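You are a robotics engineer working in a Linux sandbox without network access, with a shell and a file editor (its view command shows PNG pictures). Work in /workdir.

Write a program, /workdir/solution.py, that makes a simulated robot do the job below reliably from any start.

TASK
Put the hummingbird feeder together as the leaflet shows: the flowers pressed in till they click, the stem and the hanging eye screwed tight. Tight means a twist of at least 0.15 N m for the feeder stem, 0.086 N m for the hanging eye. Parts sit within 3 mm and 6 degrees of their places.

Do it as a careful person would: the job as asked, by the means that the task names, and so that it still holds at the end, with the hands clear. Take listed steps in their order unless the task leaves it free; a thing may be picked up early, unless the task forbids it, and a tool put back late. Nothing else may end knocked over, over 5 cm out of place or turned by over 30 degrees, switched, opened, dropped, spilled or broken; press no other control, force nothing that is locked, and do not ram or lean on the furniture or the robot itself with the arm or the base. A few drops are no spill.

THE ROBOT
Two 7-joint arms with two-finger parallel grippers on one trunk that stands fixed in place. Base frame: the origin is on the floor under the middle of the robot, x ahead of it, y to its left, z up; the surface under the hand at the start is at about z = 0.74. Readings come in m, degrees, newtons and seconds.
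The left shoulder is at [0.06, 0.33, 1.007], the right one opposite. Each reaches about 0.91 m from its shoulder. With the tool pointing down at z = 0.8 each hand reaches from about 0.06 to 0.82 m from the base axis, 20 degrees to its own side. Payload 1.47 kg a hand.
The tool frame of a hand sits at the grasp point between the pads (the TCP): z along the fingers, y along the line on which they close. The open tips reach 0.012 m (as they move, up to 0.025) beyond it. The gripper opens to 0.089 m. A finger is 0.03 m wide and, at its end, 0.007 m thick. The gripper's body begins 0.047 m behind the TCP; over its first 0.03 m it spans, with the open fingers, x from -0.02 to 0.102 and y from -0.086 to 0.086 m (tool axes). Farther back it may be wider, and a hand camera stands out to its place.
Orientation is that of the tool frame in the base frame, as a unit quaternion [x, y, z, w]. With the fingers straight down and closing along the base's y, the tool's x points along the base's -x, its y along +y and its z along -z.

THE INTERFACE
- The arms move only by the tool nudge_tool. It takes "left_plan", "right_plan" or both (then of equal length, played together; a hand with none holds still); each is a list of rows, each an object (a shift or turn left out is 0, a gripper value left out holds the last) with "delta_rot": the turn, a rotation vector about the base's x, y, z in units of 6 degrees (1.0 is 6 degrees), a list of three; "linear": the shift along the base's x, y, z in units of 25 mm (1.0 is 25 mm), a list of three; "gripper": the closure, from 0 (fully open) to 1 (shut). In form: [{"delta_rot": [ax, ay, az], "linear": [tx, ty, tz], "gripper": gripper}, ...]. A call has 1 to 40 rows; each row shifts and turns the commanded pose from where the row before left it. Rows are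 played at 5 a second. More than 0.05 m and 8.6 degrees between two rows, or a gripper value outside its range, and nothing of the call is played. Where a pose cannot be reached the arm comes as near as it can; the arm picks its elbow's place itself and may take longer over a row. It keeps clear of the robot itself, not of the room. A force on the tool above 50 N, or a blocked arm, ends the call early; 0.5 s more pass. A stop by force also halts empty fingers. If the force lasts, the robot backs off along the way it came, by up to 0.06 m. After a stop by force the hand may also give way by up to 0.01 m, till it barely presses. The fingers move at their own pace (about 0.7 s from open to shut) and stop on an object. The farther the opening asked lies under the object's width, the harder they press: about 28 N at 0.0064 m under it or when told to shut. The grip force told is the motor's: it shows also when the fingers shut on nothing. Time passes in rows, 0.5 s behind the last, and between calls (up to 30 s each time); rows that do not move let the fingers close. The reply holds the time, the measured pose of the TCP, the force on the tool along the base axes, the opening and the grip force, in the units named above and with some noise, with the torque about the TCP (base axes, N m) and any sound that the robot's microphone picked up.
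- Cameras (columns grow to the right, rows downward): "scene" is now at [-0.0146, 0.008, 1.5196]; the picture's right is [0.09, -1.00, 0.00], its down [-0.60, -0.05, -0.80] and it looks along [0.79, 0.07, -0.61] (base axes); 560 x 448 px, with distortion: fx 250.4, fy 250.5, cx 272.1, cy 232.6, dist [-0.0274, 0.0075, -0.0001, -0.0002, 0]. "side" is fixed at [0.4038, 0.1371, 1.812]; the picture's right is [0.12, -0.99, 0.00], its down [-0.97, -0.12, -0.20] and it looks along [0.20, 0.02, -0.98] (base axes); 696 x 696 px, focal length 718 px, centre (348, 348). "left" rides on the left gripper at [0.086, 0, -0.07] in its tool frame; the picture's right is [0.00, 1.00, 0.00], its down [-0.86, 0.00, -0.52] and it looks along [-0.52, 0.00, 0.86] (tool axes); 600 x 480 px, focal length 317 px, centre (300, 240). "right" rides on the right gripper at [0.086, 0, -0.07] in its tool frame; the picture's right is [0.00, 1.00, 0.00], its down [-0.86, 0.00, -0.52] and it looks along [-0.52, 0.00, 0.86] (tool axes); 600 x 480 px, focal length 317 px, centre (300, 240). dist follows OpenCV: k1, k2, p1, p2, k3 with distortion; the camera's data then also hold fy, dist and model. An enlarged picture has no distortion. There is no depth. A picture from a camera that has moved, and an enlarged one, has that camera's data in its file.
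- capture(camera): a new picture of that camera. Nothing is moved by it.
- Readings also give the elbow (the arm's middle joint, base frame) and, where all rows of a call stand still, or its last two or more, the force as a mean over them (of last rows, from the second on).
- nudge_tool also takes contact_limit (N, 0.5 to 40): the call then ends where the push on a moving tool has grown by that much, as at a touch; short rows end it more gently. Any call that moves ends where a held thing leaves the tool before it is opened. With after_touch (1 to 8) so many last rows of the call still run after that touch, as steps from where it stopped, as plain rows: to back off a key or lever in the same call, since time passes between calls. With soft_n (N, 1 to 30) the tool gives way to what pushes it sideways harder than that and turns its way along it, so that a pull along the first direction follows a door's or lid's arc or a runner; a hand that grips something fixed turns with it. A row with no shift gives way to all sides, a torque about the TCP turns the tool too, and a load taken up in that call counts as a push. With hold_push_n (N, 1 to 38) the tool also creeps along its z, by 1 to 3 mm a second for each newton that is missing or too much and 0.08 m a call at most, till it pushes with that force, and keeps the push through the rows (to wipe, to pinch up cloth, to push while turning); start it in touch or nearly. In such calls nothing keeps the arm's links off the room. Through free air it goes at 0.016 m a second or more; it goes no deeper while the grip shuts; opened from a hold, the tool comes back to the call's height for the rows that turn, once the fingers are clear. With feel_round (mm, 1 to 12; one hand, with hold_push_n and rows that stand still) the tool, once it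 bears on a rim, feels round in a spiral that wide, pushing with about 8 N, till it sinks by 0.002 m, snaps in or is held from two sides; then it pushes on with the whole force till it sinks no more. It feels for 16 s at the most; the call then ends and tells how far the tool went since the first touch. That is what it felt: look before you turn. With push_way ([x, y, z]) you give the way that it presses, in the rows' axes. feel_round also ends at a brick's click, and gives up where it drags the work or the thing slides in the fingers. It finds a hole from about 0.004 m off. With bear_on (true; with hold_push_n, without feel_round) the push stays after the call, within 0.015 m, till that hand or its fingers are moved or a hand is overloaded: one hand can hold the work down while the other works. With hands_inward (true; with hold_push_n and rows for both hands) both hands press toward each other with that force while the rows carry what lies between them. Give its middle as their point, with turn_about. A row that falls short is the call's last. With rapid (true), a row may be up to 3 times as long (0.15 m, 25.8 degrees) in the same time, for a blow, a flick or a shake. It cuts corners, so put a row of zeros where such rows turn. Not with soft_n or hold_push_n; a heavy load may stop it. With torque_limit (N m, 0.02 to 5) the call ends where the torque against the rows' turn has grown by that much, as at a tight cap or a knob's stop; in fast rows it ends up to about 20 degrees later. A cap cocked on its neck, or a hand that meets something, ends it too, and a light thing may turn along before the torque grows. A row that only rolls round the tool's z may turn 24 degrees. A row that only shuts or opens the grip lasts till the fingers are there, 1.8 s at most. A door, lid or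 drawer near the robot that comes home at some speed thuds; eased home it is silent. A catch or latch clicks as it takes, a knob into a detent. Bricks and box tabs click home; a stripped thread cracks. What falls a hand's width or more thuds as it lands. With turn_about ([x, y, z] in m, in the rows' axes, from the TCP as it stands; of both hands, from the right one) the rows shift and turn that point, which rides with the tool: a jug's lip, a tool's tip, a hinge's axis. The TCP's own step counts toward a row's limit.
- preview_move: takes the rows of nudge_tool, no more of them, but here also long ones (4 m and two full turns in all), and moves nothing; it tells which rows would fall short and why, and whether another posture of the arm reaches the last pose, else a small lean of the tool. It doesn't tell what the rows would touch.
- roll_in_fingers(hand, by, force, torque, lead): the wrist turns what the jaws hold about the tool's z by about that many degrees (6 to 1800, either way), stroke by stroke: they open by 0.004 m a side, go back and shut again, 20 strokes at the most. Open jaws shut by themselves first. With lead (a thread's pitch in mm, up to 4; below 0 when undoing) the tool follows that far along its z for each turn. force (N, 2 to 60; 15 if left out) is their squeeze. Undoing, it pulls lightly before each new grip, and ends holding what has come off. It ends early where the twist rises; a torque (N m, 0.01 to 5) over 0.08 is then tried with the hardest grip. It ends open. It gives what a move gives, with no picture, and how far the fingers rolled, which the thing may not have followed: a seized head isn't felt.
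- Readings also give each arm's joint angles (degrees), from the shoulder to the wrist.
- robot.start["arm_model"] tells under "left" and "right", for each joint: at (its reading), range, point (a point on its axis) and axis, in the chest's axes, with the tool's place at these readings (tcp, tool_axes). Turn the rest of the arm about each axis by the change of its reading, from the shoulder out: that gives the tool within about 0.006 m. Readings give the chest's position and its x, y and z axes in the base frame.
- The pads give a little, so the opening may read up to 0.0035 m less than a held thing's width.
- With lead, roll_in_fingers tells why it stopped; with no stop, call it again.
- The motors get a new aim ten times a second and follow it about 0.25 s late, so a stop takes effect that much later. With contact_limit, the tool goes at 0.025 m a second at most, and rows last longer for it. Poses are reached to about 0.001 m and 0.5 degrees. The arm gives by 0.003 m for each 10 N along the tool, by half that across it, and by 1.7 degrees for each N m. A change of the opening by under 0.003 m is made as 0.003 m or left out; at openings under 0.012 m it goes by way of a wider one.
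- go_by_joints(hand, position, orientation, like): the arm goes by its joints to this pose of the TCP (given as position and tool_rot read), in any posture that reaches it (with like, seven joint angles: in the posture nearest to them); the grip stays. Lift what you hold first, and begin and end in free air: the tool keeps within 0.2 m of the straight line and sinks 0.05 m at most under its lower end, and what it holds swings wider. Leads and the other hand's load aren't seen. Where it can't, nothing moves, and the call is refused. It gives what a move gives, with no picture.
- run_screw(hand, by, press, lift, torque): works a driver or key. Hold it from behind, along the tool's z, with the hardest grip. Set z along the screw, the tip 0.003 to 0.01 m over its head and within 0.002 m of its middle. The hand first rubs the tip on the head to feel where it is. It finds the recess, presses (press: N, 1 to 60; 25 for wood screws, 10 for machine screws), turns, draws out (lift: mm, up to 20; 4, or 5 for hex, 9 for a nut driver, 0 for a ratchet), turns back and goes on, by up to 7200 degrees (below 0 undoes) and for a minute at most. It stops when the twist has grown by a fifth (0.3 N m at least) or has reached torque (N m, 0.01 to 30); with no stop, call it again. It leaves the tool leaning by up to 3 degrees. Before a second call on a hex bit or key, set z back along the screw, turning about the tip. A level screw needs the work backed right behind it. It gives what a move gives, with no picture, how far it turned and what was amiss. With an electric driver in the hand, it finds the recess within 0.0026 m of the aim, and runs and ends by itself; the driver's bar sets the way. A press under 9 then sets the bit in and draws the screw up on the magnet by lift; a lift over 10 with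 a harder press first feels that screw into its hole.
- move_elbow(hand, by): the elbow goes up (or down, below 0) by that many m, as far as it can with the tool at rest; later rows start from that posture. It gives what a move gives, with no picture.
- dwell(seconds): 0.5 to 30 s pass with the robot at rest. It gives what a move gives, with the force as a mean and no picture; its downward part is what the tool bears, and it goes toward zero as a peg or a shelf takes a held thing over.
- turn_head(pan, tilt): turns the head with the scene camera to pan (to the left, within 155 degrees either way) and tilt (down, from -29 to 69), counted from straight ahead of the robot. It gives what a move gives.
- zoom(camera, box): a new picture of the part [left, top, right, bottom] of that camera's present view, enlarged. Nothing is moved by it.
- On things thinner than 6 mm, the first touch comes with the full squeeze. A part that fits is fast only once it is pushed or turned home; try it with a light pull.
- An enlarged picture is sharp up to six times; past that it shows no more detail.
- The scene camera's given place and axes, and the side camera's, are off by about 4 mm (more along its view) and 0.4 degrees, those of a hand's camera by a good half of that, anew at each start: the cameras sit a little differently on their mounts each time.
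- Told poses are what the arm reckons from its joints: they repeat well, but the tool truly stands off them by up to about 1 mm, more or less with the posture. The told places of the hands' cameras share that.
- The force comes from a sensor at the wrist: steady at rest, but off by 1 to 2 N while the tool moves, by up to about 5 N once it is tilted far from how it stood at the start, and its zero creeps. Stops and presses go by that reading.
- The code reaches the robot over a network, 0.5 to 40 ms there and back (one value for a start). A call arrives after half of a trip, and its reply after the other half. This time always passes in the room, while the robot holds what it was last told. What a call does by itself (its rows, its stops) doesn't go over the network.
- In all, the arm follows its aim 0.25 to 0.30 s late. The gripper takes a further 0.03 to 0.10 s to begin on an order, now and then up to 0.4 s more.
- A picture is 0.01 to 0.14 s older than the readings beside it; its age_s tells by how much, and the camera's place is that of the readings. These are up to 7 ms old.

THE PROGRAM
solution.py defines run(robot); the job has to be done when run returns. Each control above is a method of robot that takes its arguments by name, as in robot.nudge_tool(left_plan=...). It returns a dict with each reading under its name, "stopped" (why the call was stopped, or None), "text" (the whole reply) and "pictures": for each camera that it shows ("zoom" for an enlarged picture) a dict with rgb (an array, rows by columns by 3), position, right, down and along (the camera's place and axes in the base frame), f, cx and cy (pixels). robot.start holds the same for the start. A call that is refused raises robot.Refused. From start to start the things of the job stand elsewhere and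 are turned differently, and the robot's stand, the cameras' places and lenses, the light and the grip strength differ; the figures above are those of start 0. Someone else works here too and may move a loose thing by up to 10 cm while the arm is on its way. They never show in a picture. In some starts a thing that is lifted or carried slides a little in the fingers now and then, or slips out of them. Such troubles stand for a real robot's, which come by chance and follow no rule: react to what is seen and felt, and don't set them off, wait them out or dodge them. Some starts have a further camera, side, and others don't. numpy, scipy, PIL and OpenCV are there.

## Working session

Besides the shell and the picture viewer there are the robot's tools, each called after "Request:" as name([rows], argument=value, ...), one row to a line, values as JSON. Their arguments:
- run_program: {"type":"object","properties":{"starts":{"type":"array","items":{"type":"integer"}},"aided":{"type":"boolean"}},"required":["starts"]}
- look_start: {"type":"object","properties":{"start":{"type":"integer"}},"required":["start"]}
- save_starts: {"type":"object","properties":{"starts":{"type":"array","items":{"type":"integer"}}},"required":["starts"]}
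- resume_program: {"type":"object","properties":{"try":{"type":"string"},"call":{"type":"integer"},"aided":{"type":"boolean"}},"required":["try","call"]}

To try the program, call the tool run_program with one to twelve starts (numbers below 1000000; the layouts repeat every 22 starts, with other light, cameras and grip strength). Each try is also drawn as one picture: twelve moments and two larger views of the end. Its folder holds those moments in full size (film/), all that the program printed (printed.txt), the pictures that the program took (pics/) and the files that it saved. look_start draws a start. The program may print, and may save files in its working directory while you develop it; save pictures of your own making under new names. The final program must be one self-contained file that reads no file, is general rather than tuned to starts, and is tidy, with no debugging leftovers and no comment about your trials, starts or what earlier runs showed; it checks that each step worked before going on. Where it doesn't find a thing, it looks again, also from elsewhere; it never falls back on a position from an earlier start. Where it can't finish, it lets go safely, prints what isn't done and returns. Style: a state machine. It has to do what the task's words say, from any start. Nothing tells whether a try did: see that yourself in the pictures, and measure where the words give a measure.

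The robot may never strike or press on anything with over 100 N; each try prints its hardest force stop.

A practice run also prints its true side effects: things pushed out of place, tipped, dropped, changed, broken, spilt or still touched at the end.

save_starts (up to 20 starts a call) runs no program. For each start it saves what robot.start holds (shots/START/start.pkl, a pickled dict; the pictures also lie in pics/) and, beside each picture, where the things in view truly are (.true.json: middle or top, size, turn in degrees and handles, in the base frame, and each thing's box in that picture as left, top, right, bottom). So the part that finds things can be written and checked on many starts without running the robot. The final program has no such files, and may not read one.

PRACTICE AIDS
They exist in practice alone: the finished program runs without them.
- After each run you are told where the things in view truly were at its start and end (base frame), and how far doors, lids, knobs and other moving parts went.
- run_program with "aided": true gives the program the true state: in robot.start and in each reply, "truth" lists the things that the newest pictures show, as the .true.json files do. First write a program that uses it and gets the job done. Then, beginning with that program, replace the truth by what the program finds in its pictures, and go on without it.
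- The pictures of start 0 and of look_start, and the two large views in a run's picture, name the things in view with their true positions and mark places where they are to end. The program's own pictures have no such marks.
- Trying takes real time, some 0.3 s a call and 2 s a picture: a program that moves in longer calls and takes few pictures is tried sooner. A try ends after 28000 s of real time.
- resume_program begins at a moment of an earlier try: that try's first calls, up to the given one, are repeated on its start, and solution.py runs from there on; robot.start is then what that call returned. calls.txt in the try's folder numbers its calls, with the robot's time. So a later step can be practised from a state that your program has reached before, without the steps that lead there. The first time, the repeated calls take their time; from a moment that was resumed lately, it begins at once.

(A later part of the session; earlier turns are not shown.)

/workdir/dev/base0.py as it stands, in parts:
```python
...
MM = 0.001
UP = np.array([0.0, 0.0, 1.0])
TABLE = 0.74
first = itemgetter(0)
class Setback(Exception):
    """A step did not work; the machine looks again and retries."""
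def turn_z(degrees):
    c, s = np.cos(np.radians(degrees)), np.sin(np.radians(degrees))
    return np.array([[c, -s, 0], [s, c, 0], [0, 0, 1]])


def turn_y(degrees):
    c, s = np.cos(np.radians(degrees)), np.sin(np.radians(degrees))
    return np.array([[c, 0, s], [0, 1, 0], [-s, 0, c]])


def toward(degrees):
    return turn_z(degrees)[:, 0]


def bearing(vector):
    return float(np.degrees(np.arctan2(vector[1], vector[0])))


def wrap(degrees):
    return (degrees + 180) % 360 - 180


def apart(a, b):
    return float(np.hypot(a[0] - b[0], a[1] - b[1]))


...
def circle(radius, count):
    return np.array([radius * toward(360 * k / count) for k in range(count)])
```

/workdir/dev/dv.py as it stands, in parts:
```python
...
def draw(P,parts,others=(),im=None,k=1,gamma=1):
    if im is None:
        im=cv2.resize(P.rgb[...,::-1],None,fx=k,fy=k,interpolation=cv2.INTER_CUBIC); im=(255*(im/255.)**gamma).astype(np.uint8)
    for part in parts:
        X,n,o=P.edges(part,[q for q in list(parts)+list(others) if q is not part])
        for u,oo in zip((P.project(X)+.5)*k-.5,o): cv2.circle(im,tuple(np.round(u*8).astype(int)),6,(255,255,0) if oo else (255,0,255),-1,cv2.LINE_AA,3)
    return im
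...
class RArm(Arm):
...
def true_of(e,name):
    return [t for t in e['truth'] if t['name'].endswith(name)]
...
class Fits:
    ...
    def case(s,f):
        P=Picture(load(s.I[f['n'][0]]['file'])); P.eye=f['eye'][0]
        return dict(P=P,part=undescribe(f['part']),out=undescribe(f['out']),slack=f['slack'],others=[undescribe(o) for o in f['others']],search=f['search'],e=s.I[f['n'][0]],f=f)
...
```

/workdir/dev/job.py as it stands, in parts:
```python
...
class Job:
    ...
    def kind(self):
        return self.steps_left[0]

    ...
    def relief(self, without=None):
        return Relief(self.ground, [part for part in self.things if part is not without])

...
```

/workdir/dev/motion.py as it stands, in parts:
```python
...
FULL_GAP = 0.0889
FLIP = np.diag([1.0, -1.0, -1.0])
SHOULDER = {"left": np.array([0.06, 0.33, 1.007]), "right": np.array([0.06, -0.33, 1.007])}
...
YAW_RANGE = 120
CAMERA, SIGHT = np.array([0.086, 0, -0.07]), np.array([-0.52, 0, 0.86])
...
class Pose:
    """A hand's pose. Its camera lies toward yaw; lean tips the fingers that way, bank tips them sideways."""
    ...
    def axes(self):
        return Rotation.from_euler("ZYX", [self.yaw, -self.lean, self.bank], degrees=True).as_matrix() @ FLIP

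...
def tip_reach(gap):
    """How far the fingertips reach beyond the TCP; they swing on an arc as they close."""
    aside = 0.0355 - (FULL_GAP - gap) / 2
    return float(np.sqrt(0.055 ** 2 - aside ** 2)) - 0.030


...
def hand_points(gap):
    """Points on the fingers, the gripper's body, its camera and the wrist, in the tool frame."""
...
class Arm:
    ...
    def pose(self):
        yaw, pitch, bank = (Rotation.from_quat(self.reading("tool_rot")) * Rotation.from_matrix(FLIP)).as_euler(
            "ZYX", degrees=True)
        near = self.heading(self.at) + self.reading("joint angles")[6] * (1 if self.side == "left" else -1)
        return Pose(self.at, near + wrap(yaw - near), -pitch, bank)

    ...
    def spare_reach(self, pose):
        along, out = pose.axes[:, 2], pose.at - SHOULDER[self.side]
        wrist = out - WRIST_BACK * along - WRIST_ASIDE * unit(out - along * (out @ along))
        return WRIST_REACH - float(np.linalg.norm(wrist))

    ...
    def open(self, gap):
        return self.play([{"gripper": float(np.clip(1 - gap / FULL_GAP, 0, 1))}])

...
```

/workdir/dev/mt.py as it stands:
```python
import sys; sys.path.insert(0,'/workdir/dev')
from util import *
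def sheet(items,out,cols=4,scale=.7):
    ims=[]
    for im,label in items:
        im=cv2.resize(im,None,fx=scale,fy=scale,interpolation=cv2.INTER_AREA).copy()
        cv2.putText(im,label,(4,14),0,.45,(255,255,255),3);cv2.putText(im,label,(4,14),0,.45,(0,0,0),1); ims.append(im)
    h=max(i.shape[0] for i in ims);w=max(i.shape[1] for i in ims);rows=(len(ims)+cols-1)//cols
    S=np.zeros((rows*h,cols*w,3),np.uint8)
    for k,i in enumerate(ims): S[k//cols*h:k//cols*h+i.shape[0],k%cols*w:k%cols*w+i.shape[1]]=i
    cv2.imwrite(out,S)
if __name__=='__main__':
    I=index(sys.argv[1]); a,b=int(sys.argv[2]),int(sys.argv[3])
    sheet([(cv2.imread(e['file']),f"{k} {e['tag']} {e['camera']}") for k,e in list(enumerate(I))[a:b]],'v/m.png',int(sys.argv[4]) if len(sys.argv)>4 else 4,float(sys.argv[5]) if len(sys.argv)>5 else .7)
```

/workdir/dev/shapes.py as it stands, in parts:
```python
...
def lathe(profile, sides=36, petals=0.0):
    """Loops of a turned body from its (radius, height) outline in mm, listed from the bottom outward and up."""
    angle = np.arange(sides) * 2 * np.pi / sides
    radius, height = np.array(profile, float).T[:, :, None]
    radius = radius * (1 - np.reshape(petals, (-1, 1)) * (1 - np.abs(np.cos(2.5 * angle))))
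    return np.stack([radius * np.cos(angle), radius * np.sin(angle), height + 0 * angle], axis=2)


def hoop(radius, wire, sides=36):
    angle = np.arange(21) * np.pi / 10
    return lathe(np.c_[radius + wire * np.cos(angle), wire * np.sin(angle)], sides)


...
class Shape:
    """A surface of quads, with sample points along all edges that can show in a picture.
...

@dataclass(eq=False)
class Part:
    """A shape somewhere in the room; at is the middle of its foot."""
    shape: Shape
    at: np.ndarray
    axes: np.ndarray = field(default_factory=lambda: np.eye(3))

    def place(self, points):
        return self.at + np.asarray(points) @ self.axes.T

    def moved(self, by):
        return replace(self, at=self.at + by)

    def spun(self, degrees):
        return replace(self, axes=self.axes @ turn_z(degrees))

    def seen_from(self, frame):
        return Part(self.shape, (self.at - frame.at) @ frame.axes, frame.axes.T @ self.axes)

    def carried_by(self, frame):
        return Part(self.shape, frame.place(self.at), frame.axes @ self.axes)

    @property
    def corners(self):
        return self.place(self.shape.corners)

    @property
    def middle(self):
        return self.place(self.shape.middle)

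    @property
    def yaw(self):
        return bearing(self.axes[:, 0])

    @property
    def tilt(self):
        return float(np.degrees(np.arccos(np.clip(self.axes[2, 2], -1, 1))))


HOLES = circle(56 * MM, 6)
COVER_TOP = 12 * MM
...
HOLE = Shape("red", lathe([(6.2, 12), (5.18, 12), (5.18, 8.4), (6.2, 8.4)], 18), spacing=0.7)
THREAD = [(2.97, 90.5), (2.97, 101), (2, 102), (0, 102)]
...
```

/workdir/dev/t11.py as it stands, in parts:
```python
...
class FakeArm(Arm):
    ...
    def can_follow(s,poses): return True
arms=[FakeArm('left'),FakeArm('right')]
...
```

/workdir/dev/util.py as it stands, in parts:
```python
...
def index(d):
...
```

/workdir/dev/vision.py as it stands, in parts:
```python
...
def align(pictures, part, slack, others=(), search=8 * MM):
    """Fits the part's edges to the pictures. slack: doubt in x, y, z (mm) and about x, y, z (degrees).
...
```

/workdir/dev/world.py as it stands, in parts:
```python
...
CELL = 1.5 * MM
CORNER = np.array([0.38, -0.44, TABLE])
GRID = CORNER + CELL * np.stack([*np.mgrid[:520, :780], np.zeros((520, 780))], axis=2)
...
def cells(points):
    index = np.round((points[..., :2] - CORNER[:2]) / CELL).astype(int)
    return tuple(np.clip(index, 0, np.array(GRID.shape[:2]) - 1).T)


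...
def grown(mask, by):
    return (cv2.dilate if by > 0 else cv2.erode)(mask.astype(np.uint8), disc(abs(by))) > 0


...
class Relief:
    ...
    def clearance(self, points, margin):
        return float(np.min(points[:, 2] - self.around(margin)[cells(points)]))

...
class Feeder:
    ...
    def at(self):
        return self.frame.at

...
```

```bash
cd /workdir; cat > dev/t15.py <<'E'
from dv import *
out=[]
for r in ('020_start0','020_start6'):
  X=Fits('runs/'+r)
  for f in X.F:
    if f['name']=='stem' and f['by'] in('grip','sense_held'):
        c=X.case(f); p,q=align([c['P']],c['part'],f['slack'],c['others'],f['search']); a=RArm(c['e'])
        print(r,f['n'],f['by'],f['slack'],'%.2f'%q,(p.at-c['part'].at)@a.pose.axes/MM,'%.1f'%p.tilt,a.pose.lean,[(t['centre'],t['tilt']) for t in true_of(c['e'],'stem')])
        if f['slack'][2]==0 and f['by']=='grip': out.append((draw(c['P'],[p],c['others'],gamma=.7),f"{f['n']} {q:.2f}"))
sheet(out[:4],'v/m.png',2,1)
E
python dev/t15.py
```

```text
020_start0 [226] grip (2, 2, 0, 1.02, 1.02, 5) 0.56 [-0.07 -0.66 -0.03] 0.5 23.929066654122387 [([0.804, 0.016, 0.791], 0)]
020_start0 [226] grip (2, 2, 2, 1.5, 1.5, 1.5) 0.58 [-0.08 -0.03  0.08] 0.5 23.929066654122387 [([0.804, 0.016, 0.791], 0)]
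020_start0 [229] sense_held (2, 2, 0, 1.02, 1.02, 5) 0.60 [-0.35 -0.08 -0.16] 0.7 24.122314294451023 [([0.74, 0.295, 0.812], 1)]
020_start0 [253] grip (2, 2, 0, 1.02, 1.02, 5) 0.73 [-0.19  0.37 -0.  ] 0.6 -0.0 [([0.741, 0.295, 0.791], 0)]
020_start0 [253] grip (2, 2, 2, 1.5, 1.5, 1.5) 0.74 [ 0.4  -0.01 -0.41] 0.6 -0.0 [([0.741, 0.295, 0.791], 0)]
020_start0 [256] sense_held (2, 2, 0, 1.02, 1.02, 5) 0.76 [-0.69 -0.48  0.  ] 0.1 -0.011454287906581265 [([0.659, 0.12, 0.881], 0)]
020_start0 [256] sense_held (2, 2, 2, 1.5, 1.5, 1.5) 0.76 [-0.2  -0.5  -0.52] 0.1 -0.011454287906581265 [([0.659, 0.12, 0.881], 0)]
020_start6 [236] grip (2, 2, 0, 1.02, 1.02, 5) 0.64 [-0.14  0.33 -0.08] 0.5 28.12520187743519 [([0.82, -0.004, 0.791], 0)]
020_start6 [236] grip (2, 2, 2, 1.5, 1.5, 1.5) 0.64 [-0.44 -0.01  0.3 ] 0.6 28.12520187743519 [([0.82, -0.004, 0.791], 0)]
020_start6 [239] sense_held (2, 2, 0, 1.02, 1.02, 5) 0.71 [ 0.15 -0.18  0.08] 0.7 28.128156951092187 [([0.74, 0.326, 0.811], 1)]
020_start6 [260] grip (2, 2, 0, 1.02, 1.02, 5) 0.73 [-0.14  0.23 -0.01] 0.8 0.22883674805700988 [([0.741, 0.327, 0.791], 1)]
020_start6 [260] grip (2, 2, 2, 1.5, 1.5, 1.5) 0.74 [-0.47  0.03  0.48] 0.8 0.22883674805700988 [([0.741, 0.327, 0.791], 1)]
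020_start6 [263] sense_held (2, 2, 0, 1.02, 1.02, 5) 0.74 [-0.5  -0.39  0.  ] 0.6 0.23260638440134018 [([0.66, 0.149, 0.881], 0)]
```

View /workdir/v/m.png

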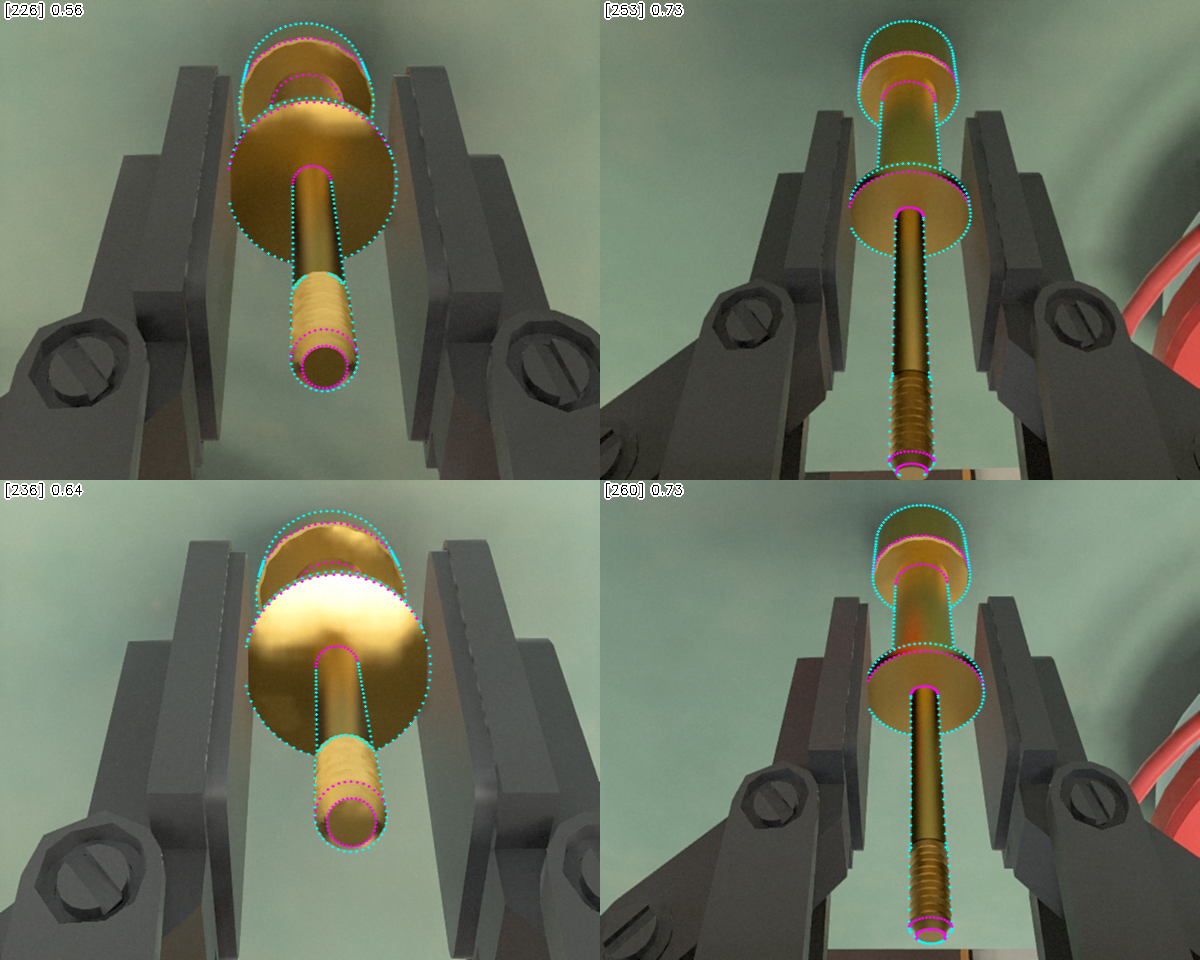

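```bash
cd /workdir; mkdir -p bak/22 && cp dev/*.py bak/22/; python - <<'E'
s=open('dev/shapes.py').read()
i=s.index("@dataclass(eq=False)\nclass Kind:")
s=s[:i]+'''@dataclass(eq=False)
class Hold:
    """Where the fingers take a part that is tilted by from_tilt or more: its width there, the height above its foot,
    and how far the fingertips may reach past that while the part stands on end."""
    span: float
    height: float
    room: float
    from_tilt: float = 0.0


@dataclass(eq=False)
class Kind:
    """How a part is handled.

    Its foot meets the feeder at the height entry above the table, slides in to rest, and is home at seat. lean is the
    most the hand may lean when fitting it, and twist (N m) what a screwed part is tightened to. tilts are those at
    which it may be let go on the table, the best first.
    """
    name: str
    shape: Shape
    holds: list
    entry: float
    rest: float
    seat: float
    tilts: tuple
    lean: float = 0.0
    twist: float = 0.0

    def hold_for(self, part):
        return [hold for hold in self.holds if part.tilt >= hold.from_tilt][-1]


COVER = Kind(
    "cover",
    Shape("red", lathe([(0, 0), (89, 0), (89, 10.4), (83, 12), (15.3, 12), (15.3, 29.8), (4.35, 29.8), (4.35, 12),
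                        (0, 12)], 60),
          hoop(105.6, 2.25, 60) + [0, 0, 9.7], *(HOLE.bodies[0] + at / MM for at in HOLES), spacing=4),
    [Hold(0.031, 0.022, 0.007)], entry=0.069, rest=0.034, seat=0.034, tilts=(0,), lean=36)
FLOWER = Kind(
    "flower",
    Shape("gold", lathe([(0, 0), (3, 0), (4.6, 4), (4.6, 12), (13.8, 12.5), (16.3, 19.7), (14.6, 21.9), (2, 18.3),
                         (2, 18.29), (0, 18.29)], 60, [0, 0, 0, 0, 0.09, 0.18, 0.17, 0, 0, 0]), spins=range(0, 72, 12)),
    [Hold(0.031, 0.0185, 0.004), Hold(0.0092, 0.006, 0.005, from_tilt=120)],
    entry=0.046, rest=0.038, seat=0.034, tilts=(49, 70, 90), lean=36)
STEM = Kind(
    "stem",
    Shape("gold", lathe([(0, 0), (13, 0), (13, 16.8), (6.8, 20.7), (6.8, 53), (12, 56.5), (12, 58.7), (2.74, 58.7),
                         (2.74, 90), *THREAD])),
    [Hold(0.024, 0.0575, 0.0135)], entry=0.077, rest=0.068, seat=0.064, tilts=(0, 90), twist=0.23)
MOAT = Kind(
    "ant moat",
    Shape("red", lathe([(0, 0), (24, 0), (28.1, 25.5), (25, 25.5), (21.5, 2.5), (8, 2.5), (8, 22.5), (3.5, 22.5),
                        (3.5, 2), (0, 2)]), spacing=3),
    [Hold(0.056, 0.023, 0.010), Hold(0.054, 0.016, 0.006, from_tilt=140)],
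    entry=0.166, rest=0.123, seat=0.123, tilts=(0, 55, 99), lean=44)
SEAL = Kind(
    "seal",
    Shape("rubber", lathe([(3.65, 0), (10, 0), (10, 7), (4.4, 7), (3.65, 6.3), (3.65, 0)])),
    [Hold(0.020, 0.0055, 0.0037)], entry=0.166, rest=0.146, seat=0.146, tilts=(0, 90))
EYE = Kind(
    "hanging eye",
    Shape("gold", lathe([(0, 0), (11.1, 0), (11.1, 12.8), (4, 18), (0, 18)]),
          hoop(14.05, 2.8) @ turn_y(90) @ turn_z(90) + [0, 0, 30], spins=range(0, 180, 15)),
    [Hold(0.034, 0.030, 0.009), Hold(0.0222, 0.009, 0.007, from_tilt=45)],
    entry=0.166, rest=0.157, seat=0.154, tilts=(0, 105), twist=0.135)
STEPS = [COVER] + [FLOWER] * 6 + [STEM, MOAT, SEAL, EYE]
'''
open('dev/shapes.py','w').write(s)
E
cat > dev/plan.py <<'E'


# ---------------------------------------------------------------- Planning a move

PLAY = 14 * MM
LEANS = range(-64, 65, 4)
MOST_LEAN = 76
NEARLY_UPRIGHT = 6


@dataclass(eq=False)
class Move:
    """One part's way from where it is to its seat, or (with no seat) to a better place on the table."""
    kind: Kind
    hold: Hold
    arm: Arm
    part: Part
    grip: Pose
    goal: Pose
    seat: Part = None

    @property
    def hover(self):
        """The grip, raised till the fingertips are clear of the part."""
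        tips = self.grip.place(hand_points(self.hold.span))[:, 2].min()
        return self.grip.moved(UP * (self.part.corners[:, 2].max() - tips + 16 * MM))


def holding(held, foot, yaw, tilt=0.0):
    """The hand's pose that has the held part's foot at that point and its axis so far from upright."""
    x, y, z = FLIP @ held.axes[:, 2]
    lean = np.degrees(np.arctan2(x, z))
    pose = Pose(foot, yaw, lean - np.sign(lean) * tilt, np.degrees(np.arctan(y / z)) if z > 0.5 else 0.0)
    return pose.moved(-pose.axes @ held.at)


def on_end(tilt):
    return min(tilt, 180 - tilt) < NEARLY_UPRIGHT


def overhang(hold, part, tilt):
    """How far the fingertips may reach below the hold when the part rests with this tilt."""
    up = turn_z(bearing(part.axes[2])) @ turn_y(tilt) @ UP
    above = hold.height * up[2] - float(np.min(part.shape.corners @ up)) - 1.8 * MM
    return round(min(above, hold.room if on_end(tilt) else 20 * MM), 4)


@lru_cache(maxsize=None)
def spot_on_pad(*limits):
    """The best place (off the middle, back from the tip) of the hold on a pad, given pairs of lean and overhang."""
    aside, back = np.mgrid[-12:12.1:0.5, 1.5:15:0.25] * MM
    purchase = (15 * MM - np.abs(aside)) * back
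    for lean, allowed in limits:
        sin, cos = np.sin(np.radians(lean)), np.cos(np.radians(lean))
        purchase *= back * cos + 15 * MM * abs(sin) + aside * sin <= allowed + 1e-6
    best = np.argmax(purchase)
    return (aside.flat[best], back.flat[best]) if purchase.any() else None


def ease(arm, pose, raised, hold, relief):
    """The cost of working at a pose: low when it is well within reach, roomy and not twisted; inf when impossible."""
    reach = min(arm.spare_reach(pose), arm.spare_reach(pose.moved(UP * raised)))
    if reach < 0 or abs(pose.lean) > MOST_LEAN:
        return np.inf
    points = pose.place(hand_points(hold.span + PLAY))
    tight = sum(relief.clearance(points, margin * MM) < -0.5 * MM for margin in (3, 6, 9, 15))
    if tight == 4:
        return np.inf
    twisted = abs(pose.yaw - arm.heading(pose.at) - arm.habit)
    return abs(pose.lean) + 0.03 * twisted + 5 * tight ** 2 + 600 * max(0, 0.015 - reach)


def grip_yaws(arm, kind, part, to_seat):
    """The hand's yaws at which it can shut on the part, each with a cost for being askew."""
    heading = arm.heading(part.at)
    if not on_end(part.tilt):
        yaws = [(bearing(part.axes[:, 2]) + turn, 0) for turn in (0, 180)]
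    elif kind is EYE and to_seat:
        yaws = [(part.yaw + turn, 0) for turn in (0, 180)]
    elif kind is EYE:
        yaws = [(part.yaw + turn + askew, 2 * abs(askew)) for turn in range(0, 360, 90) for askew in range(-24, 25, 12)]
    else:
        yaws = [(heading + turn, 0) for turn in range(-YAW_RANGE, YAW_RANGE + 1, 15)]
    return [(heading + wrap(yaw - heading), cost) for yaw, cost in yaws if abs(wrap(yaw - heading)) < YAW_RANGE + 1]


def grips(arms, kind, part, end_tilt, to_seat, relief):
    """The ways (cost, arm, pose) to take the part so that it can be put down with that tilt, the easiest first."""
    found, hold = {}, kind.hold_for(part)
    now, later = overhang(hold, part, part.tilt), overhang(hold, part, end_tilt)
    raised = part.corners[:, 2].max() - part.place(UP * hold.height)[2] + now + 16 * MM
    for arm in arms:
        for (yaw, askew), lean in product(grip_yaws(arm, kind, part, to_seat), LEANS):
            grip = Pose(part.place(UP * hold.height), yaw, lean)
            end_lean = round(holding(part.seen_from(grip), grip.at, yaw, end_tilt).lean)
            spot = spot_on_pad((lean, now), (end_lean, later))
            if spot and abs(end_lean) <= (kind.lean + 3 if to_seat else MOST_LEAN):
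                grip = grip.moved(-grip.axes @ [spot[0], 0, tip_reach(hold.span) - spot[1]])
                cost = ease(arm, grip, raised, hold, relief) + abs(end_lean) / 2 + askew
                if cost < found.get((arm, lean, end_lean), [np.inf])[0]:
                    found[arm, lean, end_lean] = cost, arm, grip
    return sorted(found.values(), key=first)


def seat_goals(arm, kind, hold, held, seats, relief):
    for seat in seats:
        for turn in [90] if kind.twist else range(-90, 91, 15):
            goal = holding(held, seat.at, arm.heading(seat.at) + turn)
            yield ease(arm, goal, TABLE + kind.entry + 20 * MM - seat.at[2], hold, relief), goal, seat


def table_goals(arm, left, kind, hold, held, tilt, spots, relief):
    """Ways to put the held part down with that tilt so that the left hand takes it well afterwards."""
    lean, usual = abs(holding(held, CORNER, 0, tilt).lean), kind.holds[0]
    in_reach = ((cost, at) for cost, at in spots if arm.spare_reach(Pose(at + UP * 0.06, arm.heading(at), lean)) > 0)
    for awkward, spot in islice(in_reach, 16):
        for turn in range(-YAW_RANGE, YAW_RANGE + 1, 30):
            goal = holding(held, spot, arm.heading(spot) + turn, tilt)
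            part = held.carried_by(goal)
            goal = goal.moved(np.r_[(spot - part.middle)[:2], TABLE - part.corners[:, 2].min()])
            cost = ease(arm, goal, 40 * MM, hold, relief) + awkward
            if tilt:
                cost += 60 * part.axes[:, 2] @ toward(left.heading(spot))
            elif kind is EYE and cost < np.inf:
                cost += min(ease(left, Pose(spot + UP * usual.height, yaw), 40 * MM, usual, relief)
                            for yaw, _ in grip_yaws(left, kind, held.carried_by(goal), True))
            yield cost, goal, None


def free_spots(part, table, relief):
    """Spots on the table where the left hand could take the part easily, with their costs, the best first."""
    free = (table & (relief.heights < TABLE + MM)).astype(np.uint8)
    room = cv2.distanceTransform(free, cv2.DIST_L2, 5)[::10, ::10].ravel() * CELL
    room -= np.linalg.norm((part.corners - part.middle)[:, :2], axis=1).max()
    spots = GRID[::10, ::10].reshape(-1, 3)
    near = np.linalg.norm((spots - SHOULDER["left"])[:, :2], axis=1) < (0.685 if part.tilt < NEARLY_UPRIGHT else 0.62)
    costs = 100 * np.linalg.norm(spots - part.at, axis=1) - 600 * np.minimum(room, 0.05)
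    good = grown(table, -45 * MM)[cells(spots)] & (room > 12 * MM) & near
    return sorted(zip(costs[good], spots[good]), key=first)


def plan_move(arms, kind, part, relief, seats=(), table=None):
    """Plans the part's move to one of the seats or, given the table, to a better place on it; None if there is none."""
    def moves(tilt):
        for effort, arm, grip in grips(arms, kind, part, tilt, bool(seats), relief):
            held = part.seen_from(grip)
            goals = (seat_goals(arm, kind, hold, held, seats, relief) if seats
                     else table_goals(arm, arms[0], kind, hold, held, tilt, spots, relief))
            cost, goal, seat = min(goals, key=first, default=(np.inf, None, None))
            if cost < np.inf:
                yield effort + cost, Move(kind, hold, arm, part, grip, goal, seat)

    hold, spots = kind.hold_for(part), None if seats else free_spots(part, table, relief)
    for tilt in [0] if seats else [tilt for tilt in kind.tilts if tilt < max(part.tilt + 25, 50)]:
        for _, move in sorted(islice(moves(tilt), 10), key=first):
            if move.arm.can_follow([move.hover, move.grip, move.hover, move.goal.moved(UP * 20 * MM), move.goal]):
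                return move
    return None


def viewpoints(arms, spot, distance, relief, asides=(0.0,)):
    """An arm, and poses side by side from which its camera sees the spot from that distance."""
    found = []
    for arm, turn, lean in product(arms, range(-90, 91, 30), range(0, 61, 10)):
        pose = Pose(spot, arm.heading(spot) + turn, lean)
        poses = [pose.moved(-pose.axes @ (CAMERA + distance * SIGHT + [0, aside, 0])) for aside in asides]
        if all(arm.spare_reach(one) > 5 * MM and relief.clearance(one.place(hand_points(FULL_GAP)), 15 * MM) > 11 * MM
               for one in poses):
            hidden = sum(relief.clearance(np.linspace(spot, one.place(CAMERA), 30)[2:], 3 * MM) < 0 for one in poses)
            cost = lean + abs(turn - arm.habit) / 10 + 30 * hidden + 20 * apart(spot, SHOULDER[arm.side])
            found.append((cost, arm, poses))
    if not found:
        raise Setback("no hand can look at that place")
    return min(found, key=first)[1:]


def better_place(at, table, relief, avoid=None):
    """Where the feeder could be slid to: in easy reach of the left hand and clear of other things, above all avoid."""
    low, tall = (cv2.distanceTransform(free.astype(np.uint8), cv2.DIST_L2, 5) * CELL
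                 for free in (table & (relief.heights < TABLE + MM), relief.heights < TABLE + COVER.seat - 5 * MM))
    room = np.minimum(low - 0.085, tall - 0.11)

    def cost(spot):
        way = room[cells(np.linspace(at, spot, 20))]
        if way.min() < min(way[0] - 2 * MM, 6 * MM):
            return np.inf
        crowding = 0 if avoid is None else max(0, 0.19 - apart(spot, avoid))
        return (apart(spot, at) + 10 * max(0, apart(spot, SHOULDER["left"]) - 0.61) + 5 * crowding
                - 3 * min(way[-1], 0.04))

    return min([at, *(at + shift for k in range(2, 17) for shift in circle(0.01 * k, 36))], key=cost)
E
cat dev/t11.py
```

```text
from dv import *
import time
class FakeArm(Arm):
    def __init__(s,side): s.side=side
    def can_follow(s,poses): return True
arms=[FakeArm('left'),FakeArm('right')]
dirs=[f'data/s{s}' for s in (22,23,28,30,32,33,35,36,37,39,41,43)]+[f'data/a{s}' for s in (2,3,4,5,7,9,12,16)]
for d in sys.argv[1:] or dirs:
    I=index(d); t0=time.time()
    V=Overhead([Picture(load(e['file'])) for e in I[1:3]]); ground,table=V.ground()
    fd=Feeder(V.find(CONE,TABLE,table).at); loose=[]
    for k in (COVER,MOAT,*[FLOWER]*6,STEM,EYE,SEAL): loose.append(V.find(k.shape,TABLE+.006*(k is FLOWER),table))
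    out=f'{d} {apart(fd.at,SHOULDER["left"]):.3f}'
    for k in STEPS:
        if fd.fitted and apart(fd.at,SHOULDER['left'])>.655:
            p=better_place(fd.at,table,Relief(ground,loose)); out+=f' draw{(p-fd.at)[:2]}'; fd.move_to(p)
        part=min((p for p in loose if p.shape is k.shape),key=lambda p:apart(p.at,SHOULDER['left'])); loose.remove(part)
        R=Relief(ground,loose+fd.parts)
        for hop in range(3):
            m=plan_move(arms,k,part,R,seats=fd.seats(k)) or plan_move(arms,k,part,R,table=table)
            if m is None: out+=f' NO {k.name}'; break
            out+=f" {k.name.split()[-1][:3]}:{m.arm.side[0]}{m.grip.lean}"+('' if m.seat else '>')
            if m.seat: break
            part=part.seen_from(m.grip).carried_by(m.goal); out+=f'{part.at[:2]}'
        fd.fitted.append((m.seat if m and m.seat else fd.seats(k)[0]).seen_from(fd.frame))
    print(out,'%.0fs'%(time.time()-t0))
```

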